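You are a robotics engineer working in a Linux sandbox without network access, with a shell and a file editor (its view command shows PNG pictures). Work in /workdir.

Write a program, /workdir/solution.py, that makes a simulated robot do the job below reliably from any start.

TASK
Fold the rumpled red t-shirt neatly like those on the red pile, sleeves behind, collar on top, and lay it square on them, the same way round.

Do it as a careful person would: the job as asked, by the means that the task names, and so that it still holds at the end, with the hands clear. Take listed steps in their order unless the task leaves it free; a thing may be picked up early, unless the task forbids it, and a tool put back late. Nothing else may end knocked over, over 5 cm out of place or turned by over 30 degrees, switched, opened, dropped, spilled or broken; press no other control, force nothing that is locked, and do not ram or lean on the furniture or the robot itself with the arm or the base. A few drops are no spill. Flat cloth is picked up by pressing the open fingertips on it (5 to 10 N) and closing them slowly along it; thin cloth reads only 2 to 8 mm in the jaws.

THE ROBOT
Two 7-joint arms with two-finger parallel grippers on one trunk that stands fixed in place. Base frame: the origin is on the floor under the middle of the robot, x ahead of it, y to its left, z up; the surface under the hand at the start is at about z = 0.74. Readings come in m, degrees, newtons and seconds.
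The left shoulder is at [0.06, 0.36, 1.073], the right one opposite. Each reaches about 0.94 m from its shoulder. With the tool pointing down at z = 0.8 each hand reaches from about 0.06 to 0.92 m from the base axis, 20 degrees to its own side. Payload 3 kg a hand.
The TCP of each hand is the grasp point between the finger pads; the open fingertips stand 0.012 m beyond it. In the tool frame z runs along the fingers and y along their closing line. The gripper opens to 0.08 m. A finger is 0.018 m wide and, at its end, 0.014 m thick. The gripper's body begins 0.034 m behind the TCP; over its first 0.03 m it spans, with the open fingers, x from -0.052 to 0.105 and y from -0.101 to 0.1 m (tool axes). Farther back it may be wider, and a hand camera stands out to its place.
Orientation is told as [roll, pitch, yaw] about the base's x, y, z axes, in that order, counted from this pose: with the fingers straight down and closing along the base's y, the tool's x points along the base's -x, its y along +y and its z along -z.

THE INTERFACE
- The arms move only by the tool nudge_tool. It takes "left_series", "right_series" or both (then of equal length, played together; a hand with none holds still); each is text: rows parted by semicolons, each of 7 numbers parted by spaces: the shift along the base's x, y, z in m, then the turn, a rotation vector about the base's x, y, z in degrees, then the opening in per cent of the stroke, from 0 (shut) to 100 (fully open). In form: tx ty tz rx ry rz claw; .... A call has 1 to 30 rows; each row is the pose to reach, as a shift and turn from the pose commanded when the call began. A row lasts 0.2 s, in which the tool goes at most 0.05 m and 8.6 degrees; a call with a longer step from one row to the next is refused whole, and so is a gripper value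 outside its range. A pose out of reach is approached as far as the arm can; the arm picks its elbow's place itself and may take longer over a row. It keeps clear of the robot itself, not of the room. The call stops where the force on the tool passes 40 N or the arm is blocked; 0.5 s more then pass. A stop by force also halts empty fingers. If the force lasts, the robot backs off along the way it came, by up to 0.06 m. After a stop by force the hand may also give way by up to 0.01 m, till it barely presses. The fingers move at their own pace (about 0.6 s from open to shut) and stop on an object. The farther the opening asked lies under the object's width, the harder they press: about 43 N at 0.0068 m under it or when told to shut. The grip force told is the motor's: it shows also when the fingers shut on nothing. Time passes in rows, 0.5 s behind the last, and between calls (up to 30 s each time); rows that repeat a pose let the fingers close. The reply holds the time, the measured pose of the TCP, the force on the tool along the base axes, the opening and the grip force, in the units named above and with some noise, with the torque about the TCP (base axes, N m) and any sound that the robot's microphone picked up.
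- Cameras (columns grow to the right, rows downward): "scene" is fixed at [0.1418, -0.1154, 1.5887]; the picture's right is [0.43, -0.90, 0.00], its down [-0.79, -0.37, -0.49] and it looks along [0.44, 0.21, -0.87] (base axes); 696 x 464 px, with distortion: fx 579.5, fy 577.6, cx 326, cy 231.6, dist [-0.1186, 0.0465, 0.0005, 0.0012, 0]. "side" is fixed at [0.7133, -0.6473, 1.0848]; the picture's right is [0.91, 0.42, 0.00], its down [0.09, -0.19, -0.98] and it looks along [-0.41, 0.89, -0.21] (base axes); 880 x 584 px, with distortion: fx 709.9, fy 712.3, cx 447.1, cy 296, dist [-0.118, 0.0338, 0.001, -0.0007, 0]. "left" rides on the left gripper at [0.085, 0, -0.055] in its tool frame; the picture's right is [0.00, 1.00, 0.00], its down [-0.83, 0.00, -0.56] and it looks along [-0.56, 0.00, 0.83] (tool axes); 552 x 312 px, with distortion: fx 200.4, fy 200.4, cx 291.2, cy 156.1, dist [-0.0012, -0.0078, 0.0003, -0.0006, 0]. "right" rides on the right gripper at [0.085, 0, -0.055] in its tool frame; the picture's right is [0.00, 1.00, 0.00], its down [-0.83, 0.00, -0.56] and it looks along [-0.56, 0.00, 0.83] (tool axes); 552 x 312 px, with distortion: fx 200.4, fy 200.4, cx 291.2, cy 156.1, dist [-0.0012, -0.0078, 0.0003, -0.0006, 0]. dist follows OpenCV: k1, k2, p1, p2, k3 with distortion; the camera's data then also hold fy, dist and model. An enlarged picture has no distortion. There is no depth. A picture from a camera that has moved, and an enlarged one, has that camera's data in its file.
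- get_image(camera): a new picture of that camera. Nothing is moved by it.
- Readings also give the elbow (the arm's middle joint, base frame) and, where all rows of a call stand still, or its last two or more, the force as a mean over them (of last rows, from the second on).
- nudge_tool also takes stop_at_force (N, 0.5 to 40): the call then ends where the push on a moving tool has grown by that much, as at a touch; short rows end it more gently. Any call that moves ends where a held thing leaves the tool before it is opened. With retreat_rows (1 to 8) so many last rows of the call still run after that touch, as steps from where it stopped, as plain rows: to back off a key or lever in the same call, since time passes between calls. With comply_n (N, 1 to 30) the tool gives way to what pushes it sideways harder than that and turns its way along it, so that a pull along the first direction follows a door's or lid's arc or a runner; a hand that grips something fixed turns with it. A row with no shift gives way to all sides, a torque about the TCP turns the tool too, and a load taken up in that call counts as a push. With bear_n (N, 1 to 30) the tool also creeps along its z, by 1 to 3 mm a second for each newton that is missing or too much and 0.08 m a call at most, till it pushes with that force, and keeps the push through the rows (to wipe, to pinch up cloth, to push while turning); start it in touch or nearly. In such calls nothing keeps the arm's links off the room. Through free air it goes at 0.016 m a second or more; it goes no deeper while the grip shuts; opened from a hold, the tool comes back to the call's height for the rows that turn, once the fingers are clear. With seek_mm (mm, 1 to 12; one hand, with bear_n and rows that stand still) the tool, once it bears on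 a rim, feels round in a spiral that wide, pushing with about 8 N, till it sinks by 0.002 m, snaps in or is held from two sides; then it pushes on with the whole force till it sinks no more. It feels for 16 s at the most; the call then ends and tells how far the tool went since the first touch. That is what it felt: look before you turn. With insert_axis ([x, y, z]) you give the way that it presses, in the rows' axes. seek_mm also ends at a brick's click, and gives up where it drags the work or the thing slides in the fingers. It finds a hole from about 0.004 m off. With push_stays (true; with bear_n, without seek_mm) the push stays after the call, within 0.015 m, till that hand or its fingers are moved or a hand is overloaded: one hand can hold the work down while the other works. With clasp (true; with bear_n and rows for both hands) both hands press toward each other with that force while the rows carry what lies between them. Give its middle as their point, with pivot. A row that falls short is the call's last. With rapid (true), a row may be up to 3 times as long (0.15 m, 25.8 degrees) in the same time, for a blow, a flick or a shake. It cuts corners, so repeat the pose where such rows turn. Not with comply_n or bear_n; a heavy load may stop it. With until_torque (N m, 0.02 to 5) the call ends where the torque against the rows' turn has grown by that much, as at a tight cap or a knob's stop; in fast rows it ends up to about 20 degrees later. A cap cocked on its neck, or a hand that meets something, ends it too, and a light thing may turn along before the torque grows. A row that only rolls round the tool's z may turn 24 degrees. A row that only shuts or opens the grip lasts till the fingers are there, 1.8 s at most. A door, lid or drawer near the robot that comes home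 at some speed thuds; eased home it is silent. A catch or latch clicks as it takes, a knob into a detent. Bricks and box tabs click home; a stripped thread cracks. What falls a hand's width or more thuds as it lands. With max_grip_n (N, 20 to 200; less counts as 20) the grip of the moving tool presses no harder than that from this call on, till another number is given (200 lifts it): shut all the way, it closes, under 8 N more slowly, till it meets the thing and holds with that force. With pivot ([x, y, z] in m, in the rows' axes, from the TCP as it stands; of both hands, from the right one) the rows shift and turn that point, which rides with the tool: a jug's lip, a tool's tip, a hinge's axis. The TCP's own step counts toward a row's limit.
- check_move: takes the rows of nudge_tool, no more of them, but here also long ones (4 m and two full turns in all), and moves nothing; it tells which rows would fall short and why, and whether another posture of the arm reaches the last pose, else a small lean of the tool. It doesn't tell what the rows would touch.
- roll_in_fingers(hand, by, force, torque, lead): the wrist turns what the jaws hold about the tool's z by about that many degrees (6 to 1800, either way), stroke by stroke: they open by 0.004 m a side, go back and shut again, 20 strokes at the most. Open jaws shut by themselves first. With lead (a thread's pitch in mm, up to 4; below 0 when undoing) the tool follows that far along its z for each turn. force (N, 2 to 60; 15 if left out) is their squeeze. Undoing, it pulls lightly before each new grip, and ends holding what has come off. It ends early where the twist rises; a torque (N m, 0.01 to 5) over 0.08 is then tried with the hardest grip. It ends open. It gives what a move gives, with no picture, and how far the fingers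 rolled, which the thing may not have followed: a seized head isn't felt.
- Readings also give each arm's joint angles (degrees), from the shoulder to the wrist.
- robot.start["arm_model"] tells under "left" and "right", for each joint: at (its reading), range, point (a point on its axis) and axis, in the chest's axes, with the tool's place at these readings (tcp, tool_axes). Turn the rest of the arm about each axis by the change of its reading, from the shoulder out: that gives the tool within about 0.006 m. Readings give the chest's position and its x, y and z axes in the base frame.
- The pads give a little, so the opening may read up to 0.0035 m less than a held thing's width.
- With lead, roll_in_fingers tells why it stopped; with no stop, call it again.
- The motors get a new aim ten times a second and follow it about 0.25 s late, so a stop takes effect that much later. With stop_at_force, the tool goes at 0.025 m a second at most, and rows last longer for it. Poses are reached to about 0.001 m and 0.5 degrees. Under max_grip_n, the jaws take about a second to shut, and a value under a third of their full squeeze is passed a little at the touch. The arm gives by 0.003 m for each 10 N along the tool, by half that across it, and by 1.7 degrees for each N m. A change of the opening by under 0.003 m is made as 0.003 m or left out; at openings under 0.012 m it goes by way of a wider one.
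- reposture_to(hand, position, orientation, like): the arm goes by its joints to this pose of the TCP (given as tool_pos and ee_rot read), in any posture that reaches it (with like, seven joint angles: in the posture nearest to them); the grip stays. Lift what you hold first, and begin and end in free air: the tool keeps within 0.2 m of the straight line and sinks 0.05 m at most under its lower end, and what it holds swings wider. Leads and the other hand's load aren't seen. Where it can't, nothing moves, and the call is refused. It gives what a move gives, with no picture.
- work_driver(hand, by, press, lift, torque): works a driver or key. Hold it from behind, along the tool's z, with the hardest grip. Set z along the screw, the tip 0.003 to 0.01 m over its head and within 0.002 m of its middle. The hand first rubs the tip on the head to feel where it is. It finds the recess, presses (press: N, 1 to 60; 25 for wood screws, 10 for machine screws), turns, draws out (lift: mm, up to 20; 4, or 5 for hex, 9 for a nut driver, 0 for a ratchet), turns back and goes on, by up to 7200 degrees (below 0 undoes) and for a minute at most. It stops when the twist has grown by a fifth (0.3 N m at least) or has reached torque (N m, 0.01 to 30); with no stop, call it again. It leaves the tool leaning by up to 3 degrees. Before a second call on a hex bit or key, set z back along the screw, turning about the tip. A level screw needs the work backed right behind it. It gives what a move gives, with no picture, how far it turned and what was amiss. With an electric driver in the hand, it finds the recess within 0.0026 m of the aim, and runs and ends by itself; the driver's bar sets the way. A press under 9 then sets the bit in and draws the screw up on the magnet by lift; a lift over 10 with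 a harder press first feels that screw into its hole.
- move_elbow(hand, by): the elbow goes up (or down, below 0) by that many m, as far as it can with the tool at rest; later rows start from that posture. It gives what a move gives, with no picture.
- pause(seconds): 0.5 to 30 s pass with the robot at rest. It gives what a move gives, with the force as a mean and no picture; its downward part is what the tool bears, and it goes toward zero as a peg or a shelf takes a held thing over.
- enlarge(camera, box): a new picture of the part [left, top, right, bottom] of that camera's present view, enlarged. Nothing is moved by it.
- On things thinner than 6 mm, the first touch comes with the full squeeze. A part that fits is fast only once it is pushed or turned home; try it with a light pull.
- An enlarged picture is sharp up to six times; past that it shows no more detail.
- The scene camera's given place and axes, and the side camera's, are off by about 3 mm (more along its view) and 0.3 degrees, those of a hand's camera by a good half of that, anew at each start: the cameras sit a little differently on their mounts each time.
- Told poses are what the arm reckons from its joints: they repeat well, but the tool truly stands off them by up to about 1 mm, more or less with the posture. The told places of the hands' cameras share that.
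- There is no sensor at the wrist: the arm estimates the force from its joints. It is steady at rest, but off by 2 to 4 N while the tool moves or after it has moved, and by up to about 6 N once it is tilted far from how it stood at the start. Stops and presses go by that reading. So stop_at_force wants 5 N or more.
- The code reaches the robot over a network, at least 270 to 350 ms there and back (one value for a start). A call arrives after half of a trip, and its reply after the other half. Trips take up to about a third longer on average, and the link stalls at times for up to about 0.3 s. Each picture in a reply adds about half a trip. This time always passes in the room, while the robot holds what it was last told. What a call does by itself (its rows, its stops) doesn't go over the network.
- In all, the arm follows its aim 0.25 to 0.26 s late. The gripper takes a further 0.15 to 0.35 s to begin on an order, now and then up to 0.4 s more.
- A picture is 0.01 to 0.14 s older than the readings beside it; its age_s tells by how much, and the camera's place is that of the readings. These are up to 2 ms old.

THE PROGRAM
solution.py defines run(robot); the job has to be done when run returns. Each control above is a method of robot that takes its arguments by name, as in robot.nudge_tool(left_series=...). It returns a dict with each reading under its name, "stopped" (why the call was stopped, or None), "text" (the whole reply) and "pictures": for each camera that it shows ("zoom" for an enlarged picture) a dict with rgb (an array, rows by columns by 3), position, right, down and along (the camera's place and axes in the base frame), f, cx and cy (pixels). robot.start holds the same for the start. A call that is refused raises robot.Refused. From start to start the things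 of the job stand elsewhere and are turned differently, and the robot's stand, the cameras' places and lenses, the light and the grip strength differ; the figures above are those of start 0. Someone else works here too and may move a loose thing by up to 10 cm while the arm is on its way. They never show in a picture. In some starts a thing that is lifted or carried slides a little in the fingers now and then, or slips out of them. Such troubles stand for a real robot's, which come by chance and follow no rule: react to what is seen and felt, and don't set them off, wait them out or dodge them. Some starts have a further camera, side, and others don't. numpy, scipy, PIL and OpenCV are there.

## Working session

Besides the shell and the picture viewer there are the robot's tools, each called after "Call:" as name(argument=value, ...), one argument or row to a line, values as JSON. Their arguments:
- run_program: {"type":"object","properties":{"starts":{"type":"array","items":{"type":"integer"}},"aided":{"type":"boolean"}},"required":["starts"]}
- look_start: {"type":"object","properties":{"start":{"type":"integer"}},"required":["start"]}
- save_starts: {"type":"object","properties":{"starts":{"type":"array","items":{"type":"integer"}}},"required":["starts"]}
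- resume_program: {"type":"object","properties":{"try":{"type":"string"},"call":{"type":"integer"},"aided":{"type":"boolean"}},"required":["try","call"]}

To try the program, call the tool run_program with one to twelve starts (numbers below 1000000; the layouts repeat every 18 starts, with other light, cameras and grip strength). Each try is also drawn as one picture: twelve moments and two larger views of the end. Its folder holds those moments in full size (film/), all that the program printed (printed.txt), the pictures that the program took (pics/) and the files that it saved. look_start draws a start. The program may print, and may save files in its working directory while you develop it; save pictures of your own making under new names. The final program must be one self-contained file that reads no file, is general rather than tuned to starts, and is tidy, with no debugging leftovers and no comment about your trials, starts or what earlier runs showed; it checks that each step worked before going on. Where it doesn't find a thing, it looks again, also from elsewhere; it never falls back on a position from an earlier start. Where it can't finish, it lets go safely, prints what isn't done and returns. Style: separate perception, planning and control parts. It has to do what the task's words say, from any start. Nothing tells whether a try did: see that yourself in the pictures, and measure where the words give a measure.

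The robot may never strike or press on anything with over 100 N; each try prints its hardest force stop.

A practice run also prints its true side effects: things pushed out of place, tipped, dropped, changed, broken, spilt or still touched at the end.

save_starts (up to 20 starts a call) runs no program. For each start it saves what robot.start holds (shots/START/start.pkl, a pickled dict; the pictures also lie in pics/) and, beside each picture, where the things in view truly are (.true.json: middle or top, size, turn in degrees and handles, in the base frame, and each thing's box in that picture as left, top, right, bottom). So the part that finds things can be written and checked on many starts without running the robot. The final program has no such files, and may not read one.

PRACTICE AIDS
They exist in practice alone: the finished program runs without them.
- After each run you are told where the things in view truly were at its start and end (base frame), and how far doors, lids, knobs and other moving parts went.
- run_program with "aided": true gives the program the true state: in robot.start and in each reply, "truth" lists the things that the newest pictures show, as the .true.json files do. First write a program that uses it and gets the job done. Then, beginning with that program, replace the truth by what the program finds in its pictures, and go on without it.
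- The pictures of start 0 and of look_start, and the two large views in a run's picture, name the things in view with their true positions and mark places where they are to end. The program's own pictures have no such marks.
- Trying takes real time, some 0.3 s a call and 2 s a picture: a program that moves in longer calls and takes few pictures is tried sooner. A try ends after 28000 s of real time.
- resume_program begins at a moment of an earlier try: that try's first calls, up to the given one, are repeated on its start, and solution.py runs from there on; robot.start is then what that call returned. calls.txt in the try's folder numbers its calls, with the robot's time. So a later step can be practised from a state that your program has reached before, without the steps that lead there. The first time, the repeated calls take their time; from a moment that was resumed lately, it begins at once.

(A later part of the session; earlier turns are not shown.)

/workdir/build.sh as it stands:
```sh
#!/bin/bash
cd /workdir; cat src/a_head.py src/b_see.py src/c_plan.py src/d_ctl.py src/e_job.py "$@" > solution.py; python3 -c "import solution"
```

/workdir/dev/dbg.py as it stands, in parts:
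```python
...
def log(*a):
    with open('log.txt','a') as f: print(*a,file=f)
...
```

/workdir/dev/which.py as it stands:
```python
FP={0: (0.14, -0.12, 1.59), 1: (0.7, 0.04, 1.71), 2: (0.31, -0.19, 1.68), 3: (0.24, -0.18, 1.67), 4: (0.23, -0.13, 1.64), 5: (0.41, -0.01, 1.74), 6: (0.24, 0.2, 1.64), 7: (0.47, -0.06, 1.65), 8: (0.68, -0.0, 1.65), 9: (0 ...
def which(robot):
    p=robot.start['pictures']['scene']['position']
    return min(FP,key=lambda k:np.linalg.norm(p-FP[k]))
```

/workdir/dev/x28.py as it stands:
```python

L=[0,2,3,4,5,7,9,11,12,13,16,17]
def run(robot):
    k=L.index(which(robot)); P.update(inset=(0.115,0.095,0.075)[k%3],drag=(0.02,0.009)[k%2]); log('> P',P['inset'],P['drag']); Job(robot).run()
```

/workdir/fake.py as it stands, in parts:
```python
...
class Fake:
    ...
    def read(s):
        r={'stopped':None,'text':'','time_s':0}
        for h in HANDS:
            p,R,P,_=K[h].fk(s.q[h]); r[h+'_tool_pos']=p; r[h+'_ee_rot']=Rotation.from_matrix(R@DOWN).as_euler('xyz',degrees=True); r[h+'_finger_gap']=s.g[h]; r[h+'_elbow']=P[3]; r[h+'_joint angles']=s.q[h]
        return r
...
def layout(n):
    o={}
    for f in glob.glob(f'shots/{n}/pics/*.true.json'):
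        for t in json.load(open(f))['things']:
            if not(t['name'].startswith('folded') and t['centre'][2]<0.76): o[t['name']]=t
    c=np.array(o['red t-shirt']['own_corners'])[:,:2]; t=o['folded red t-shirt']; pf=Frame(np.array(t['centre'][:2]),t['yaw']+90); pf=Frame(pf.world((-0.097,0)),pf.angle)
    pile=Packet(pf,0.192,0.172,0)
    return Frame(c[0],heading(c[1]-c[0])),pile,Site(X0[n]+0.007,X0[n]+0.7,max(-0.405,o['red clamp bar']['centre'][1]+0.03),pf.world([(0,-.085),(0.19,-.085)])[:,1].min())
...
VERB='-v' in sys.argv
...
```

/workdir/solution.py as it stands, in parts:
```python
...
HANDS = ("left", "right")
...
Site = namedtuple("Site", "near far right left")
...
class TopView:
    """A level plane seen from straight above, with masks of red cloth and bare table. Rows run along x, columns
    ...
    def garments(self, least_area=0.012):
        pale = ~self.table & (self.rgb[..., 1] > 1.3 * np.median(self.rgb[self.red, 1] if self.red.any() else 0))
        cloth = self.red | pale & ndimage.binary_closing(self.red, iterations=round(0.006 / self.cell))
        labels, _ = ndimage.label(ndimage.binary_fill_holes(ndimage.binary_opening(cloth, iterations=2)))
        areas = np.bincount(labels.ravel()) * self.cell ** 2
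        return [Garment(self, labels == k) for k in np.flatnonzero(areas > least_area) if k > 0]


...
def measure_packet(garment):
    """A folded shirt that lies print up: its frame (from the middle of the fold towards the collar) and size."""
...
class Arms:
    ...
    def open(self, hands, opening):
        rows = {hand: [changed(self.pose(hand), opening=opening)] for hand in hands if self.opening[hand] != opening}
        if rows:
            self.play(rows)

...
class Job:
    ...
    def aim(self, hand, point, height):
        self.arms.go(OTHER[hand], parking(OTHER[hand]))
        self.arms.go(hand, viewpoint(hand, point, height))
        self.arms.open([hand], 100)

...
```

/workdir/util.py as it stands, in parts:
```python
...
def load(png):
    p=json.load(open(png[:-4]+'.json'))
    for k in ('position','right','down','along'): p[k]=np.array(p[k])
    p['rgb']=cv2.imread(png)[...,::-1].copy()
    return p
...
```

Call:
run_program(
  starts=[0,2,3,4,5,7,9,11,12,13,16,17],
  aided=true,
)

```text
start 0: the program ran to its end; ended at 65 s after 34 calls; force stops 0; side effects: none; picture: runs/028_start0/film.png
truly, at the start (base frame, m): red t-shirt middle [0.508, -0.002, 0.756], its own corners (two of the hem, then the upper outer ends) [[0.432, -0.047, 0.742], [0.603, -0.126, 0.752], [0.59, -0.022, 0.749], [0.538, 0.106, 0.741]], the middle of its top edge [0.59, -0.051, 0.747], 36% lying open; folded red t-shirt middle [0.606, 0.269, 0.77], turned -88.0 degrees; folded red t-shirt middle [0.612, 0.274, 0.75], turned -90.0 degrees; red clamp bar middle [0.522, -0.497, 0.758], turned 0.0 degrees; bar rest middle [0.522, -0.525, 0.746], turned -90.0 degrees
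truly, at the end (base frame, m): red t-shirt middle [0.638, -0.06, 0.748], its own corners (two of the hem, then the upper outer ends) [[0.785, -0.182, 0.744], [0.595, -0.245, 0.755], [0.45, -0.113, 0.741], [0.768, 0.105, 0.752]], the middle of its top edge [0.571, 0.054, 0.742], 77% lying open; folded red t-shirt middle [0.606, 0.269, 0.77], turned -88.0 degrees
EXC TypeError("'int' object is not subscriptable")

start 2: the program ran to its end; ended at 64 s after 34 calls; force stops 0; side effects: none; picture: runs/028_start2/film.png
truly, at the start (base frame, m): red t-shirt middle [0.566, -0.026, 0.756], its own corners (two of the hem, then the upper outer ends) [[0.521, -0.103, 0.742], [0.709, -0.089, 0.752], [0.648, -0.004, 0.749], [0.54, 0.083, 0.741]], the middle of its top edge [0.662, -0.03, 0.747], 36% lying open; folded red t-shirt middle [0.608, 0.283, 0.77], turned -114.0 degrees; folded red t-shirt middle [0.611, 0.285, 0.75], turned -116.0 degrees; red clamp bar middle [0.522, -0.497, 0.758], turned 0.0 degrees; bar rest middle [0.522, -0.525, 0.746], turned -90.0 degrees; cork strip middle [0.522, -0.553, 0.755], turned 0.0 degrees
truly, at the end (base frame, m): red t-shirt middle [0.634, -0.076, 0.746], its own corners (two of the hem, then the upper outer ends) [[0.76, -0.219, 0.745], [0.574, -0.227, 0.742], [0.428, -0.131, 0.741], [0.787, 0.074, 0.752]], the middle of its top edge [0.562, 0.056, 0.742], 78% lying open; folded red t-shirt middle [0.608, 0.283, 0.77], turned -114.0 degrees
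EXC TypeError("'int' object is not subscriptable")

start 3: the program ran to its end; ended at 61 s after 34 calls; force stops 0; side effects: none; picture: runs/028_start3/film.png
truly, at the start (base frame, m): red t-shirt middle [0.498, -0.024, 0.756], its own corners (two of the hem, then the upper outer ends) [[0.416, -0.06, 0.742], [0.577, -0.159, 0.752], [0.577, -0.053, 0.749], [0.54, 0.08, 0.741]], the middle of its top edge [0.573, -0.083, 0.747], 36% lying open; folded red t-shirt middle [0.416, 0.387, 0.77], turned -91.0 degrees; folded red t-shirt middle [0.422, 0.392, 0.75], turned -93.0 degrees; red clamp bar middle [0.472, -0.447, 0.758], turned 0.0 degrees; bar rest middle [0.472, -0.475, 0.746], turned -90.0 degrees; cork strip middle [0.472, -0.503, 0.755], turned 0.0 degrees
truly, at the end (base frame, m): red t-shirt middle [0.629, -0.03, 0.749], its own corners (two of the hem, then the upper outer ends) [[0.769, -0.146, 0.744], [0.576, -0.223, 0.75], [0.432, -0.09, 0.741], [0.766, 0.125, 0.745]], the middle of its top edge [0.557, 0.093, 0.742], 79% lying open; folded red t-shirt middle [0.416, 0.387, 0.77], turned -91.0 degrees; folded red t-shirt middle [0.422, 0.392, 0.75], turned -93.0 degrees
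EXC TypeError("'int' object is not subscriptable")

start 4: the program ran to its end; ended at 64 s after 36 calls; force stops 0; side effects: none; picture: runs/028_start4/film.png
truly, at the start (base frame, m): red t-shirt middle [0.504, 0.09, 0.756], its own corners (two of the hem, then the upper outer ends) [[0.42, 0.062, 0.742], [0.571, -0.052, 0.752], [0.581, 0.053, 0.749], [0.556, 0.189, 0.741]], the middle of its top edge [0.574, 0.025, 0.747], 36% lying open; folded red t-shirt middle [0.507, 0.34, 0.77], turned -127.0 degrees; folded red t-shirt middle [0.507, 0.344, 0.75], turned -130.0 degrees; red clamp bar middle [0.472, -0.397, 0.758], turned 0.0 degrees; bar rest middle [0.472, -0.425, 0.746], turned -90.0 degrees; cork strip middle [0.472, -0.453, 0.755], turned 0.0 degrees
truly, at the end (base frame, m): red t-shirt middle [0.622, -0.036, 0.747], its own corners (two of the hem, then the upper outer ends) [[0.773, -0.148, 0.754], [0.61, -0.22, 0.751], [0.44, -0.092, 0.741], [0.75, 0.128, 0.743]], the middle of its top edge [0.54, 0.093, 0.742], 82% lying open; folded red t-shirt middle [0.506, 0.342, 0.77], turned -127.0 degrees; folded red t-shirt middle [0.507, 0.345, 0.75], turned -130.0 degrees
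EXC TypeError("'int' object is not subscriptable")

start 5: the program ran to its end; ended at 62 s after 34 calls; force stops 0; side effects: none; picture: runs/028_start5/film.png
truly, at the start (base frame, m): red t-shirt middle [0.579, 0.05, 0.756], its own corners (two of the hem, then the upper outer ends) [[0.513, -0.01, 0.742], [0.697, -0.051, 0.752], [0.663, 0.048, 0.749], [0.585, 0.162, 0.741]], the middle of its top edge [0.669, 0.019, 0.747], 36% lying open; folded red t-shirt middle [0.489, 0.354, 0.77], turned -112.0 degrees; folded red t-shirt middle [0.492, 0.356, 0.75], turned -115.0 degrees; red clamp bar middle [0.522, -0.447, 0.758], turned 0.0 degrees; bar rest middle [0.522, -0.475, 0.746], turned -90.0 degrees; cork strip middle [0.522, -0.503, 0.755], turned 0.0 degrees
truly, at the end (base frame, m): red t-shirt middle [0.629, -0.04, 0.747], its own corners (two of the hem, then the upper outer ends) [[0.776, -0.152, 0.744], [0.602, -0.229, 0.753], [0.452, -0.09, 0.741], [0.779, 0.145, 0.755]], the middle of its top edge [0.549, 0.097, 0.742], 85% lying open; folded red t-shirt middle [0.489, 0.354, 0.77], turned -112.0 degrees; folded red t-shirt middle [0.492, 0.356, 0.75], turned -115.0 degrees
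EXC TypeError("'int' object is not subscriptable")

start 7: the program ran to its end; ended at 71 s after 36 calls; force stops 0; side effects: none; picture: runs/028_start7/film.png
truly, at the start (base frame, m): red t-shirt middle [0.682, 0.0, 0.756], its own corners (two of the hem, then the upper outer ends) [[0.611, -0.052, 0.742], [0.79, -0.113, 0.752], [0.766, -0.01, 0.749], [0.7, 0.111, 0.741]], the middle of its top edge [0.769, -0.04, 0.747], 36% lying open; folded red t-shirt middle [0.777, 0.395, 0.77], turned -74.0 degrees; folded red t-shirt middle [0.781, 0.405, 0.75], turned -76.0 degrees; red clamp bar middle [0.672, -0.447, 0.758], turned 0.0 degrees; bar rest middle [0.672, -0.475, 0.746], turned -90.0 degrees; cork strip middle [0.672, -0.503, 0.755], turned 0.0 degrees
truly, at the end (base frame, m): red t-shirt middle [0.705, -0.05, 0.746], its own corners (two of the hem, then the upper outer ends) [[0.855, -0.177, 0.744], [0.659, -0.218, 0.742], [0.502, -0.104, 0.741], [0.859, 0.087, 0.744]], the middle of its top edge [0.633, 0.086, 0.742], 79% lying open
EXC TypeError("'int' object is not subscriptable")

start 9: the program ran to its end; ended at 70 s after 34 calls; force stops 0; side effects: none; picture: runs/028_start9/film.png
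truly, at the start (base frame, m): red t-shirt middle [0.552, 0.112, 0.756], its own corners (two of the hem, then the upper outer ends) [[0.492, 0.047, 0.742], [0.679, 0.021, 0.752], [0.637, 0.117, 0.749], [0.549, 0.224, 0.741]], the middle of its top edge [0.645, 0.089, 0.747], 36% lying open; folded red t-shirt middle [0.653, 0.43, 0.77], turned -60.0 degrees; folded red t-shirt middle [0.654, 0.437, 0.75], turned -63.0 degrees; red clamp bar middle [0.572, -0.347, 0.758], turned 0.0 degrees; bar rest middle [0.572, -0.375, 0.746], turned -90.0 degrees; cork strip middle [0.572, -0.403, 0.755], turned 0.0 degrees
truly, at the end (base frame, m): red t-shirt middle [0.692, -0.065, 0.748], its own corners (two of the hem, then the upper outer ends) [[0.842, -0.191, 0.744], [0.67, -0.267, 0.752], [0.496, -0.105, 0.741], [0.836, 0.103, 0.747]], the middle of its top edge [0.613, 0.041, 0.742], 81% lying open
EXC TypeError("'int' object is not subscriptable")

start 11: the program ran to its end; ended at 61 s after 34 calls; force stops 0; side effects: none; picture: runs/028_start11/film.png
truly, at the start (base frame, m): red t-shirt middle [0.505, 0.039, 0.756], its own corners (two of the hem, then the upper outer ends) [[0.441, -0.023, 0.742], [0.626, -0.06, 0.752], [0.589, 0.039, 0.749], [0.508, 0.151, 0.741]], the middle of its top edge [0.596, 0.01, 0.747], 37% lying open; red clamp bar middle [0.472, -0.497, 0.758], turned 0.0 degrees; folded red t-shirt middle [0.489, 0.362, 0.77], turned -101.0 degrees; bar rest middle [0.472, -0.525, 0.746], turned -90.0 degrees; folded red t-shirt middle [0.493, 0.365, 0.75], turned -103.0 degrees; cork strip middle [0.472, -0.553, 0.755], turned 0.0 degrees
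truly, at the end (base frame, m): red t-shirt middle [0.628, -0.034, 0.748], its own corners (two of the hem, then the upper outer ends) [[0.768, -0.165, 0.744], [0.579, -0.222, 0.758], [0.429, -0.078, 0.741], [0.772, 0.127, 0.749]], the middle of its top edge [0.556, 0.104, 0.746], 81% lying open; folded red t-shirt middle [0.489, 0.362, 0.77], turned -101.0 degrees; folded red t-shirt middle [0.493, 0.365, 0.75], turned -103.0 degrees
EXC TypeError("'int' object is not subscriptable")

start 12: the program ran to its end; ended at 62 s after 34 calls; force stops 0; side effects: none; picture: runs/028_start12/film.png
truly, at the start (base frame, m): red t-shirt middle [0.516, 0.021, 0.756], its own corners (two of the hem, then the upper outer ends) [[0.434, -0.015, 0.742], [0.595, -0.114, 0.752], [0.595, -0.009, 0.749], [0.559, 0.124, 0.741]], the middle of its top edge [0.591, -0.038, 0.747], 36% lying open; folded red t-shirt middle [0.458, 0.425, 0.77], turned -95.0 degrees; folded red t-shirt middle [0.464, 0.429, 0.75], turned -97.0 degrees; red clamp bar middle [0.472, -0.397, 0.758], turned 0.0 degrees; bar rest middle [0.472, -0.425, 0.746], turned -90.0 degrees; cork strip middle [0.472, -0.453, 0.755], turned 0.0 degrees
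truly, at the end (base frame, m): red t-shirt middle [0.632, -0.031, 0.747], its own corners (two of the hem, then the upper outer ends) [[0.773, -0.161, 0.75], [0.573, -0.211, 0.748], [0.434, -0.08, 0.741], [0.786, 0.134, 0.752]], the middle of its top edge [0.554, 0.103, 0.742], 82% lying open; folded red t-shirt middle [0.458, 0.425, 0.77], turned -95.0 degrees; folded red t-shirt middle [0.464, 0.429, 0.75], turned -97.0 degrees
EXC TypeError("'int' object is not subscriptable")

start 13: the program ran to its end; ended at 70 s after 36 calls; force stops 0; side effects: none; picture: runs/028_start13/film.png
truly, at the start (base frame, m): red t-shirt middle [0.604, -0.023, 0.756], its own corners (two of the hem, then the upper outer ends) [[0.527, -0.066, 0.742], [0.696, -0.149, 0.752], [0.686, -0.045, 0.749], [0.636, 0.084, 0.741]], the middle of its top edge [0.685, -0.074, 0.747], 36% lying open; folded red t-shirt middle [0.567, 0.385, 0.77], turned -63.0 degrees; folded red t-shirt middle [0.569, 0.393, 0.75], turned -65.0 degrees; red clamp bar middle [0.522, -0.447, 0.758], turned 0.0 degrees; bar rest middle [0.522, -0.475, 0.746], turned -90.0 degrees; cork strip middle [0.522, -0.503, 0.755], turned 0.0 degrees
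truly, at the end (base frame, m): red t-shirt middle [0.643, -0.031, 0.746], its own corners (two of the hem, then the upper outer ends) [[0.803, -0.142, 0.744], [0.579, -0.215, 0.742], [0.438, -0.086, 0.741], [0.768, 0.136, 0.755]], the middle of its top edge [0.564, 0.106, 0.742], 83% lying open; folded red t-shirt middle [0.567, 0.385, 0.77], turned -63.0 degrees; folded red t-shirt middle [0.569, 0.393, 0.75], turned -65.0 degrees
EXC TypeError("'int' object is not subscriptable")

start 16: the program ran to its end; ended at 64 s after 34 calls; force stops 0; side effects: none; picture: runs/028_start16/film.png
truly, at the start (base frame, m): red t-shirt middle [0.576, 0.01, 0.756], its own corners (two of the hem, then the upper outer ends) [[0.51, -0.049, 0.742], [0.693, -0.093, 0.752], [0.66, 0.007, 0.749], [0.584, 0.122, 0.741]], the middle of its top edge [0.666, -0.022, 0.747], 36% lying open; red clamp bar middle [0.522, -0.497, 0.758], turned 0.0 degrees; bar rest middle [0.522, -0.525, 0.746], turned -90.0 degrees; folded red t-shirt middle [0.462, 0.214, 0.77], turned -79.0 degrees; cork strip middle [0.522, -0.553, 0.755], turned 0.0 degrees; folded red t-shirt middle [0.466, 0.223, 0.75], turned -82.0 degrees
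truly, at the end (base frame, m): red t-shirt middle [0.63, -0.134, 0.748], its own corners (two of the hem, then the upper outer ends) [[0.77, -0.256, 0.743], [0.575, -0.318, 0.744], [0.45, -0.184, 0.741], [0.779, 0.015, 0.745]], the middle of its top edge [0.55, 0.004, 0.742], 81% lying open; folded red t-shirt middle [0.462, 0.214, 0.77], turned -79.0 degrees; folded red t-shirt middle [0.466, 0.223, 0.75], turned -82.0 degrees
EXC TypeError("'int' object is not subscriptable")

start 17: the program ran to its end; ended at 68 s after 34 calls; force stops 0; side effects: none; picture: runs/028_start17/film.png
truly, at the start (base frame, m): red t-shirt middle [0.584, 0.048, 0.756], its own corners (two of the hem, then the upper outer ends) [[0.504, 0.008, 0.741], [0.669, -0.083, 0.752], [0.664, 0.022, 0.749], [0.621, 0.153, 0.741]], the middle of its top edge [0.662, -0.007, 0.747], 36% lying open; folded red t-shirt middle [0.519, 0.302, 0.77], turned -110.0 degrees; red clamp bar middle [0.572, -0.447, 0.758], turned 0.0 degrees; folded red t-shirt middle [0.522, 0.305, 0.75], turned -113.0 degrees; bar rest middle [0.572, -0.475, 0.746], turned -90.0 degrees; cork strip middle [0.572, -0.503, 0.755], turned 0.0 degrees
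truly, at the end (base frame, m): red t-shirt middle [0.687, -0.052, 0.748], its own corners (two of the hem, then the upper outer ends) [[0.838, -0.16, 0.753], [0.636, -0.252, 0.747], [0.5, -0.096, 0.741], [0.829, 0.113, 0.746]], the middle of its top edge [0.613, 0.051, 0.742], 80% lying open; folded red t-shirt middle [0.519, 0.302, 0.77], turned -110.0 degrees; folded red t-shirt middle [0.522, 0.305, 0.75], turned -113.0 degrees
EXC TypeError("'int' object is not subscriptable")
```

```bash
cd /workdir && tail -14 runs/028_start0/log.txt | cut -c1-200
```

```text
       ~~~~~~~~~~~~^^
  File "solution.py", line 863, in advance
    shoulders = find_shoulders(shirt, body)
  File "solution.py", line 929, in w
    r=fn(*a,**k); log('>',fn.__name__,_fmt(r)[:200]); return r
                                      ~~~~^^^
  File "solution.py", line 899, in _fmt
    if isinstance(v,dict): return '{'+', '.join('%s:%s'%(k[0],_fmt(x)) for k,x in v.items())+'}'
                                      ~~~~~~~~~^^^^^^^^^^^^^^^^^^^^^^^^^^^^^^^^^^^^^^^^^^^^^
  File "solution.py", line 899, in <genexpr>
    if isinstance(v,dict): return '{'+', '.join('%s:%s'%(k[0],_fmt(x)) for k,x in v.items())+'}'
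                                                         ~^^^
TypeError: 'int' object is not subscriptable
```

```bash
cd /workdir && sed -i "s/'%s:%s'%(k\[0\],_fmt(x))/'%s:%s'%(str(k)[:1] if isinstance(k,str) else k,_fmt(x))/" dev/dbg.py && cat > dry.py <<'E'
# dry.py run_dir layout : runs solution.py against the kinematic fake, with looks taken from saved views
import sys,os
A=sys.argv[1:]; sys.argv=['x']
exec(open('/workdir/fake.py').read().split("VERB=")[0]); VERB=False
import solution as S
n=int(A[1]); r=Fake(n); r.start['pictures']=pickle.load(open(f'shots/{n}/start.pkl','rb'))['pictures']
_rd=r.read
def rd():
    x=_rd()
    for h in HANDS: x[h+'_wrist_force']=[0,0,0]
    return x
r.read=rd
F,pile,site=layout(n); views=sorted(glob.glob('/workdir/runs/'+A[0]+'/v*.npz'))
def G(f):
    z=np.load(f); v=S.TopView.__new__(S.TopView); v.low=z['low']; v.cell=0.001; v.rgb=z['rgb'].astype(np.float32); v.red=z['red']; v.table=z['table']; return max(v.garments(),key=lambda g:g.area)
pv=views.pop(1); it=iter(views)
def look(s,*a,**k):
    s.site=S.Site(*site); s.pile_at=pile.frame.origin; s.aim('right',s.shirt_at,0.53); return G(next(it))
S.Job.look=look
def lp(s,*a,**k):
    s.aim('left',s.pile_at,0.45); return S.measure_packet(G(pv))
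S.Job.look_at_pile=lp
os.makedirs('/tmp/dry',exist_ok=True); os.chdir('/tmp/dry'); open('log.txt','w')
S.run(r); os.system("grep -E '^>|EXC|Error' log.txt | cut -c1-110")
E
./build.sh dev/dbg.py dev/which.py dev/x28.py; python3 dry.py 020_start16 16
```

```text
> P 0.095 0.02
> measure_packet P[F[(0.370 0.196) 10.3] 0.1873 0.1683 0.0013]
> measure_packet None
> find_body None
> find_top None
> find_shoulders None
> find_cuff_and_hem t[C[(0.592 0.140) -156.2 -66.2] C[(0.475 -0.077) -46.8 43.2]]
> plan_side_hang M[{l:(0.585 0.131 0.758 -156.202 0.000 -0.000 42.000), r:(0.487 -0.077 0.758 43.204 0.000 0.0
> find_body None
> find_top t[417 0.5180]
> find_shoulders {-1:E[(0.687 0.038) 90.1], 1:E[(0.434 -0.117) 154.8]}
> plan_shoulder_hang M[{l:(0.687 0.032 0.758 -179.890 0.000 -0.000 42.000), r:(0.439 -0.119 0.758 64.822 6.381
> find_body B[F[(0.384 -0.000) 136.5] t[] {1:0.2110, -1:0.1790}]
> plan_side_fold M[{l:(0.327 -0.229 0.758 -43.485 10.883 -10.322 42.000), r:(0.561 -0.352 0.758 136.515 0.000 
> find_body B[F[(0.382 -0.006) 135.4] t[1] {1:0.0988, -1:0.1798}]
> plan_side_fold M[{l:(0.607 0.016 0.758 -44.565 10.687 -10.526 42.000), r:(0.745 -0.171 0.758 135.435 -0.000 
> find_body B[F[(0.386 -0.008) 135.8] t[1 -1] {1:0.0951, -1:0.0990}]
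> plan_half_fold M[{l:(0.470 0.036 0.762 -134.234 -3.555 -10.496 42.000), r:(0.350 -0.090 0.762 45.766 13.885 
> measure_packet P[F[(0.487 -0.107) -41.6] 0.1878 0.1899 0.0042]
> measure_packet P[F[(0.370 0.196) 10.3] 0.1873 0.1683 0.0013]
> plan_transfer M[{l:(0.545 -0.051 0.767 48.374 8.030 -7.136 42.000)} {l:l[(0.545 -0.051 0.767 48.374 8.030 -7
> measure_packet P[F[(0.370 0.196) 10.3] 0.1873 0.1683 0.0013]
```

Call:
run_program(
  starts=[0,2,3,4,5,7,9,11,12,13,16,17],
  aided=true,
)

```text
start 0: the program ran to its end; ended at 231 s after 105 calls; force stops 0; side effects: none; picture: runs/029_start0/film.png
truly, at the start (base frame, m): red t-shirt middle [0.508, -0.002, 0.756], its own corners (two of the hem, then the upper outer ends) [[0.432, -0.047, 0.742], [0.603, -0.126, 0.752], [0.59, -0.022, 0.749], [0.538, 0.106, 0.741]], the middle of its top edge [0.59, -0.051, 0.747], 36% lying open; folded red t-shirt middle [0.606, 0.269, 0.77], turned -88.0 degrees; folded red t-shirt middle [0.612, 0.274, 0.75], turned -90.0 degrees; red clamp bar middle [0.522, -0.497, 0.758], turned 0.0 degrees; bar rest middle [0.522, -0.525, 0.746], turned -90.0 degrees
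truly, at the end (base frame, m): red t-shirt middle [0.6, 0.263, 0.792], its own corners (two of the hem, then the upper outer ends) [[0.7, 0.278, 0.788], [0.689, 0.22, 0.793], [0.597, 0.29, 0.807], [0.609, 0.288, 0.792]], the middle of its top edge [0.69, 0.256, 0.787], 28% lying open; folded red t-shirt middle [0.606, 0.269, 0.77], turned -88.0 degrees

start 2: the program ran to its end; ended at 238 s after 106 calls; force stops 0; side effects: none; picture: runs/029_start2/film.png
truly, at the start (base frame, m): red t-shirt middle [0.566, -0.026, 0.756], its own corners (two of the hem, then the upper outer ends) [[0.521, -0.103, 0.742], [0.709, -0.089, 0.752], [0.648, -0.004, 0.749], [0.54, 0.083, 0.741]], the middle of its top edge [0.662, -0.03, 0.747], 36% lying open; folded red t-shirt middle [0.608, 0.283, 0.77], turned -114.0 degrees; folded red t-shirt middle [0.611, 0.285, 0.75], turned -116.0 degrees; red clamp bar middle [0.522, -0.497, 0.758], turned 0.0 degrees; bar rest middle [0.522, -0.525, 0.746], turned -90.0 degrees; cork strip middle [0.522, -0.553, 0.755], turned 0.0 degrees
truly, at the end (base frame, m): red t-shirt middle [0.605, 0.283, 0.793], its own corners (two of the hem, then the upper outer ends) [[0.695, 0.266, 0.79], [0.672, 0.217, 0.789], [0.614, 0.295, 0.786], [0.623, 0.326, 0.793]], the middle of its top edge [0.692, 0.246, 0.788], 28% lying open; folded red t-shirt middle [0.608, 0.283, 0.77], turned -114.0 degrees

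start 3: the program ran to its end; ended at 225 s after 108 calls; force stops 0; side effects: none; picture: runs/029_start3/film.png
truly, at the start (base frame, m): red t-shirt middle [0.498, -0.024, 0.756], its own corners (two of the hem, then the upper outer ends) [[0.416, -0.06, 0.742], [0.577, -0.159, 0.752], [0.577, -0.053, 0.749], [0.54, 0.08, 0.741]], the middle of its top edge [0.573, -0.083, 0.747], 36% lying open; folded red t-shirt middle [0.416, 0.387, 0.77], turned -91.0 degrees; folded red t-shirt middle [0.422, 0.392, 0.75], turned -93.0 degrees; red clamp bar middle [0.472, -0.447, 0.758], turned 0.0 degrees; bar rest middle [0.472, -0.475, 0.746], turned -90.0 degrees; cork strip middle [0.472, -0.503, 0.755], turned 0.0 degrees
truly, at the end (base frame, m): red t-shirt middle [0.405, 0.382, 0.793], its own corners (two of the hem, then the upper outer ends) [[0.492, 0.395, 0.795], [0.492, 0.324, 0.793], [0.416, 0.415, 0.801], [0.398, 0.415, 0.796]], the middle of its top edge [0.493, 0.375, 0.791], 28% lying open; folded red t-shirt middle [0.416, 0.387, 0.77], turned -91.0 degrees; folded red t-shirt middle [0.422, 0.392, 0.75], turned -93.0 degrees; red clamp bar middle [0.472, -0.447, 0.758], turned 0.0 degrees; bar rest middle [0.472, -0.475, 0.746], turned -90.0 degrees
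the left arm finds no way: it found no way there; nothing moved

start 4: the program ran to its end; ended at 226 s after 108 calls; force stops 0; side effects: none; picture: runs/029_start4/film.png
truly, at the start (base frame, m): red t-shirt middle [0.504, 0.09, 0.756], its own corners (two of the hem, then the upper outer ends) [[0.42, 0.062, 0.742], [0.571, -0.052, 0.752], [0.581, 0.053, 0.749], [0.556, 0.189, 0.741]], the middle of its top edge [0.574, 0.025, 0.747], 36% lying open; folded red t-shirt middle [0.507, 0.34, 0.77], turned -127.0 degrees; folded red t-shirt middle [0.507, 0.344, 0.75], turned -130.0 degrees; red clamp bar middle [0.472, -0.397, 0.758], turned 0.0 degrees; bar rest middle [0.472, -0.425, 0.746], turned -90.0 degrees; cork strip middle [0.472, -0.453, 0.755], turned 0.0 degrees
truly, at the end (base frame, m): red t-shirt middle [0.493, 0.344, 0.793], its own corners (two of the hem, then the upper outer ends) [[0.578, 0.302, 0.787], [0.536, 0.254, 0.79], [0.497, 0.336, 0.786], [0.515, 0.384, 0.789]], the middle of its top edge [0.565, 0.292, 0.787], 30% lying open; folded red t-shirt middle [0.506, 0.341, 0.77], turned -127.0 degrees; red clamp bar middle [0.472, -0.397, 0.758], turned 0.0 degrees; folded red t-shirt middle [0.507, 0.344, 0.75], turned -130.0 degrees; cork strip middle [0.472, -0.453, 0.755], turned 0.0 degrees; bar rest middle [0.472, -0.425, 0.746], turned -90.0 degrees

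start 5: the program ran to its end; ended at 219 s after 105 calls; force stops 0; side effects: none; picture: runs/029_start5/film.png
truly, at the start (base frame, m): red t-shirt middle [0.579, 0.05, 0.756], its own corners (two of the hem, then the upper outer ends) [[0.513, -0.01, 0.742], [0.697, -0.051, 0.752], [0.663, 0.048, 0.749], [0.585, 0.162, 0.741]], the middle of its top edge [0.669, 0.019, 0.747], 36% lying open; folded red t-shirt middle [0.489, 0.354, 0.77], turned -112.0 degrees; folded red t-shirt middle [0.492, 0.356, 0.75], turned -115.0 degrees; red clamp bar middle [0.522, -0.447, 0.758], turned 0.0 degrees; bar rest middle [0.522, -0.475, 0.746], turned -90.0 degrees; cork strip middle [0.522, -0.503, 0.755], turned 0.0 degrees
truly, at the end (base frame, m): red t-shirt middle [0.474, 0.35, 0.793], its own corners (two of the hem, then the upper outer ends) [[0.563, 0.32, 0.79], [0.533, 0.274, 0.789], [0.508, 0.383, 0.794], [0.46, 0.314, 0.793]], the middle of its top edge [0.547, 0.304, 0.79], 28% lying open; folded red t-shirt middle [0.489, 0.354, 0.77], turned -112.0 degrees; folded red t-shirt middle [0.492, 0.356, 0.75], turned -115.0 degrees; red clamp bar middle [0.522, -0.447, 0.758], turned 0.0 degrees

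start 7: the program ran to its end; ended at 285 s after 145 calls; force stops 0; side effects: none; picture: runs/029_start7/film.png
truly, at the start (base frame, m): red t-shirt middle [0.682, 0.0, 0.756], its own corners (two of the hem, then the upper outer ends) [[0.611, -0.052, 0.742], [0.79, -0.113, 0.752], [0.766, -0.01, 0.749], [0.7, 0.111, 0.741]], the middle of its top edge [0.769, -0.04, 0.747], 36% lying open; folded red t-shirt middle [0.777, 0.395, 0.77], turned -74.0 degrees; folded red t-shirt middle [0.781, 0.405, 0.75], turned -76.0 degrees; red clamp bar middle [0.672, -0.447, 0.758], turned 0.0 degrees; bar rest middle [0.672, -0.475, 0.746], turned -90.0 degrees; cork strip middle [0.672, -0.503, 0.755], turned 0.0 degrees
truly, at the end (base frame, m): red t-shirt middle [0.661, -0.015, 0.746], its own corners (two of the hem, then the upper outer ends) [[0.875, -0.024, 0.755], [0.787, -0.173, 0.754], [0.593, 0.037, 0.759], [0.62, 0.099, 0.758]], the middle of its top edge [0.502, 0.063, 0.742], 69% lying open; folded red t-shirt middle [0.777, 0.395, 0.77], turned -74.0 degrees; folded red t-shirt middle [0.781, 0.405, 0.75], turned -76.0 degrees
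a move fell short
a move fell short
a move fell short
a move fell short
the left arm finds no way: it found no way there; nothing moved
the left arm finds no way: it found no way there; nothing moved
the left arm finds no way: it found no way there; nothing moved

start 9: the program ran to its end; ended at 233 s after 106 calls; force stops 0; side effects: none; picture: runs/029_start9/film.png
truly, at the start (base frame, m): red t-shirt middle [0.552, 0.112, 0.756], its own corners (two of the hem, then the upper outer ends) [[0.492, 0.047, 0.742], [0.679, 0.021, 0.752], [0.637, 0.117, 0.749], [0.549, 0.224, 0.741]], the middle of its top edge [0.645, 0.089, 0.747], 36% lying open; folded red t-shirt middle [0.653, 0.43, 0.77], turned -60.0 degrees; folded red t-shirt middle [0.654, 0.437, 0.75], turned -63.0 degrees; red clamp bar middle [0.572, -0.347, 0.758], turned 0.0 degrees; bar rest middle [0.572, -0.375, 0.746], turned -90.0 degrees; cork strip middle [0.572, -0.403, 0.755], turned 0.0 degrees
truly, at the end (base frame, m): red t-shirt middle [0.656, 0.434, 0.793], its own corners (two of the hem, then the upper outer ends) [[0.719, 0.49, 0.793], [0.754, 0.437, 0.789], [0.661, 0.464, 0.789], [0.646, 0.464, 0.786]], the middle of its top edge [0.732, 0.475, 0.787], 29% lying open; red clamp bar middle [0.572, -0.347, 0.758], turned 0.0 degrees; cork strip middle [0.572, -0.403, 0.755], turned 0.0 degrees; bar rest middle [0.572, -0.375, 0.746], turned -90.0 degrees

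start 11: the program ran to its end; ended at 228 s after 106 calls; force stops 0; side effects: none; picture: runs/029_start11/film.png
truly, at the start (base frame, m): red t-shirt middle [0.505, 0.039, 0.756], its own corners (two of the hem, then the upper outer ends) [[0.441, -0.023, 0.742], [0.626, -0.06, 0.752], [0.589, 0.039, 0.749], [0.508, 0.151, 0.741]], the middle of its top edge [0.596, 0.01, 0.747], 37% lying open; red clamp bar middle [0.472, -0.497, 0.758], turned 0.0 degrees; folded red t-shirt middle [0.489, 0.362, 0.77], turned -101.0 degrees; bar rest middle [0.472, -0.525, 0.746], turned -90.0 degrees; folded red t-shirt middle [0.493, 0.365, 0.75], turned -103.0 degrees; cork strip middle [0.472, -0.553, 0.755], turned 0.0 degrees
truly, at the end (base frame, m): red t-shirt middle [0.465, 0.363, 0.792], its own corners (two of the hem, then the upper outer ends) [[0.554, 0.364, 0.788], [0.534, 0.308, 0.789], [0.476, 0.366, 0.786], [0.484, 0.418, 0.79]], the middle of its top edge [0.56, 0.343, 0.787], 29% lying open; folded red t-shirt middle [0.488, 0.362, 0.77], turned -101.0 degrees; folded red t-shirt middle [0.493, 0.365, 0.75], turned -103.0 degrees

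start 12: the program ran to its end; ended at 236 s after 129 calls; force stops 0; side effects: none; picture: runs/029_start12/film.png
truly, at the start (base frame, m): red t-shirt middle [0.516, 0.021, 0.756], its own corners (two of the hem, then the upper outer ends) [[0.434, -0.015, 0.742], [0.595, -0.114, 0.752], [0.595, -0.009, 0.749], [0.559, 0.124, 0.741]], the middle of its top edge [0.591, -0.038, 0.747], 36% lying open; folded red t-shirt middle [0.458, 0.425, 0.77], turned -95.0 degrees; folded red t-shirt middle [0.464, 0.429, 0.75], turned -97.0 degrees; red clamp bar middle [0.472, -0.397, 0.758], turned 0.0 degrees; bar rest middle [0.472, -0.425, 0.746], turned -90.0 degrees; cork strip middle [0.472, -0.453, 0.755], turned 0.0 degrees
truly, at the end (base frame, m): red t-shirt middle [0.618, -0.036, 0.744], its own corners (two of the hem, then the upper outer ends) [[0.554, -0.263, 0.753], [0.797, -0.182, 0.754], [0.789, 0.13, 0.75], [0.419, -0.04, 0.741]], the middle of its top edge [0.561, 0.128, 0.742], 96% lying open; folded red t-shirt middle [0.458, 0.425, 0.77], turned -95.0 degrees; folded red t-shirt middle [0.464, 0.429, 0.75], turned -97.0 degrees
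the left arm finds no way: it found no way there; nothing moved
the left arm finds no way: it found no way there; nothing moved
the left arm finds no way: it found no way there; nothing moved
the left arm finds no way: it found no way there; nothing moved
the left arm finds no way: it found no way there; nothing moved
the left arm finds no way: it found no way there; nothing moved
the left arm finds no way: it found no way there; nothing moved

start 13: the program ran to its end; ended at 242 s after 109 calls; force stops 0; side effects: none; picture: runs/029_start13/film.png
truly, at the start (base frame, m): red t-shirt middle [0.604, -0.023, 0.756], its own corners (two of the hem, then the upper outer ends) [[0.527, -0.066, 0.742], [0.696, -0.149, 0.752], [0.686, -0.045, 0.749], [0.636, 0.084, 0.741]], the middle of its top edge [0.685, -0.074, 0.747], 36% lying open; folded red t-shirt middle [0.567, 0.385, 0.77], turned -63.0 degrees; folded red t-shirt middle [0.569, 0.393, 0.75], turned -65.0 degrees; red clamp bar middle [0.522, -0.447, 0.758], turned 0.0 degrees; bar rest middle [0.522, -0.475, 0.746], turned -90.0 degrees; cork strip middle [0.522, -0.503, 0.755], turned 0.0 degrees
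truly, at the end (base frame, m): red t-shirt middle [0.557, 0.388, 0.793], its own corners (two of the hem, then the upper outer ends) [[0.624, 0.452, 0.787], [0.655, 0.402, 0.789], [0.563, 0.372, 0.785], [0.528, 0.403, 0.786]], the middle of its top edge [0.627, 0.441, 0.787], 30% lying open; folded red t-shirt middle [0.557, 0.388, 0.77], turned -61.0 degrees; red clamp bar middle [0.522, -0.447, 0.758], turned 0.0 degrees; folded red t-shirt middle [0.568, 0.393, 0.75], turned -65.0 degrees

start 16: the program ran to its end; ended at 224 s after 105 calls; force stops 0; side effects: none; picture: runs/029_start16/film.png
truly, at the start (base frame, m): red t-shirt middle [0.576, 0.01, 0.756], its own corners (two of the hem, then the upper outer ends) [[0.51, -0.049, 0.742], [0.693, -0.093, 0.752], [0.66, 0.007, 0.749], [0.584, 0.122, 0.741]], the middle of its top edge [0.666, -0.022, 0.747], 36% lying open; red clamp bar middle [0.522, -0.497, 0.758], turned 0.0 degrees; bar rest middle [0.522, -0.525, 0.746], turned -90.0 degrees; folded red t-shirt middle [0.462, 0.214, 0.77], turned -79.0 degrees; cork strip middle [0.522, -0.553, 0.755], turned 0.0 degrees; folded red t-shirt middle [0.466, 0.223, 0.75], turned -82.0 degrees
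truly, at the end (base frame, m): red t-shirt middle [0.446, 0.207, 0.793], its own corners (two of the hem, then the upper outer ends) [[0.52, 0.245, 0.8], [0.541, 0.161, 0.791], [0.451, 0.219, 0.791], [0.426, 0.258, 0.79]], the middle of its top edge [0.531, 0.222, 0.793], 29% lying open; folded red t-shirt middle [0.46, 0.214, 0.77], turned -79.0 degrees; folded red t-shirt middle [0.466, 0.223, 0.75], turned -82.0 degrees

start 17: the program ran to its end; ended at 240 s after 106 calls; force stops 0; side effects: none; picture: runs/029_start17/film.png
truly, at the start (base frame, m): red t-shirt middle [0.584, 0.048, 0.756], its own corners (two of the hem, then the upper outer ends) [[0.504, 0.008, 0.741], [0.669, -0.083, 0.752], [0.664, 0.022, 0.749], [0.621, 0.153, 0.741]], the middle of its top edge [0.662, -0.007, 0.747], 36% lying open; folded red t-shirt middle [0.519, 0.302, 0.77], turned -110.0 degrees; red clamp bar middle [0.572, -0.447, 0.758], turned 0.0 degrees; folded red t-shirt middle [0.522, 0.305, 0.75], turned -113.0 degrees; bar rest middle [0.572, -0.475, 0.746], turned -90.0 degrees; cork strip middle [0.572, -0.503, 0.755], turned 0.0 degrees
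truly, at the end (base frame, m): red t-shirt middle [0.503, 0.296, 0.792], its own corners (two of the hem, then the upper outer ends) [[0.589, 0.267, 0.791], [0.555, 0.206, 0.79], [0.522, 0.315, 0.796], [0.538, 0.365, 0.794]], the middle of its top edge [0.581, 0.258, 0.791], 29% lying open; folded red t-shirt middle [0.519, 0.302, 0.77], turned -110.0 degrees; folded red t-shirt middle [0.522, 0.305, 0.75], turned -113.0 degrees; red clamp bar middle [0.572, -0.447, 0.758], turned 0.0 degrees
```

```bash
cd /workdir; python3 vv.py 6 1.25 '029_start'{0,2,3,4,5,9,11,13,16,17}':L3,L1'; for s in 0 2 3 4 5 9 11 13 16 17; do d=runs/029_start$s; echo s$s $(grep '^> P' $d/log.txt | cut -c5-) top: $(grep '^> truth' $d/log.txt | grep -o 'red \[[^]]*\] [0-9.]*' | awk '{print $NF}' | tail -7 | tr '\n' ' ') $(grep '^> measure' $d/log.txt | tail -3 | cut -c20- | tr -d 'F[]()'); done
```

```text
(1502, 2213, 3)
s0 0.115 0.02 top: 0.791 0.768 0.769 0.774 0.784 0.784 0.815 0.525 -0.074 -49.8 0.1864 0.1730 0.0029 0.513 0.268 0.3701 0.1876 0.1677 0.0033 0.514 0.261 -0.3391 0.1891 0.1759 0.0037
s2 0.095 0.009 top: 0.785 0.764 0.766 0.776 0.786 0.786 0.819 0.515 -0.085 -45.1 0.1848 0.1747 0.0055 0.522 0.321 -24.1 0.1876 0.1689 0.0017 0.524 0.315 -22.2 0.1886 0.1801 0.0023
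s3 0.075 0.02 top: 0.786 0.765 0.764 0.772 0.782 0.782 0.819 0.538 0.007 -45.0 0.1831 0.1726 0.0070 0.322 0.389 -0.0033 0.1903 0.1708 0.0020 0.320 0.388 -4.8 0.1880 0.1819 0.0047
s4 0.115 0.009 top: 0.792 0.774 0.774 0.781 0.777 0.777 0.818 0.531 -0.053 -49.6 0.1811 0.1867 0.0038 0.430 0.398 -37.5 0.1891 0.1698 0.0013 0.424 0.395 -38.4 0.1869 0.1934 0.0012
s5 0.095 0.02 top: 0.791 0.765 0.765 0.769 0.789 0.789 0.813 0.531 -0.044 -48.2 0.1861 0.1623 0.0037 0.404 0.393 -22.8 0.1885 0.1692 0.0014 0.400 0.394 -29.3 0.1897 0.1757 0.0108
s9 0.115 0.02 top: 0.783 0.761 0.771 0.771 0.785 0.785 0.821 0.587 0.030 -42.8 0.1807 0.1789 0.0045 0.572 0.383 29.3 0.1897 0.1700 0.0016 0.571 0.379 31.0 0.1964 0.1796 0.0021
s11 0.095 0.009 top: 0.792 0.763 0.774 0.777 0.778 0.778 0.813 0.536 -0.036 -48.3 0.1931 0.1893 0.0068 0.394 0.382 -11.3 0.1892 0.1705 0.0014 0.378 0.382 -13.7 0.2003 0.1908 0.0049
s13 0.115 0.009 top: 0.79 0.763 0.77 0.782 0.773 0.773 0.814 0.536 -0.013 -46.8 0.1872 0.1863 0.0074 0.482 0.342 26.7 0.1893 0.1699 0.0017 0.479 0.341 31.8 0.1909 0.1856 0.0034
s16 0.095 0.02 top: 0.788 0.765 0.775 0.781 0.794 0.794 0.817 0.505 -0.098 -42.0 0.1859 0.1799 0.0059 0.368 0.197 10.4 0.1887 0.1681 0.0017 0.362 0.198 5.2 0.1912 0.1819 0.0023
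s17 0.075 0.009 top: 0.782 0.758 0.768 0.768 0.785 0.785 0.815 0.534 -0.052 -45.9 0.1830 0.1748 0.0029 0.430 0.335 -20.8 0.1879 0.1684 0.0016 0.425 0.334 -26.6 0.1883 0.1800 0.0092
```

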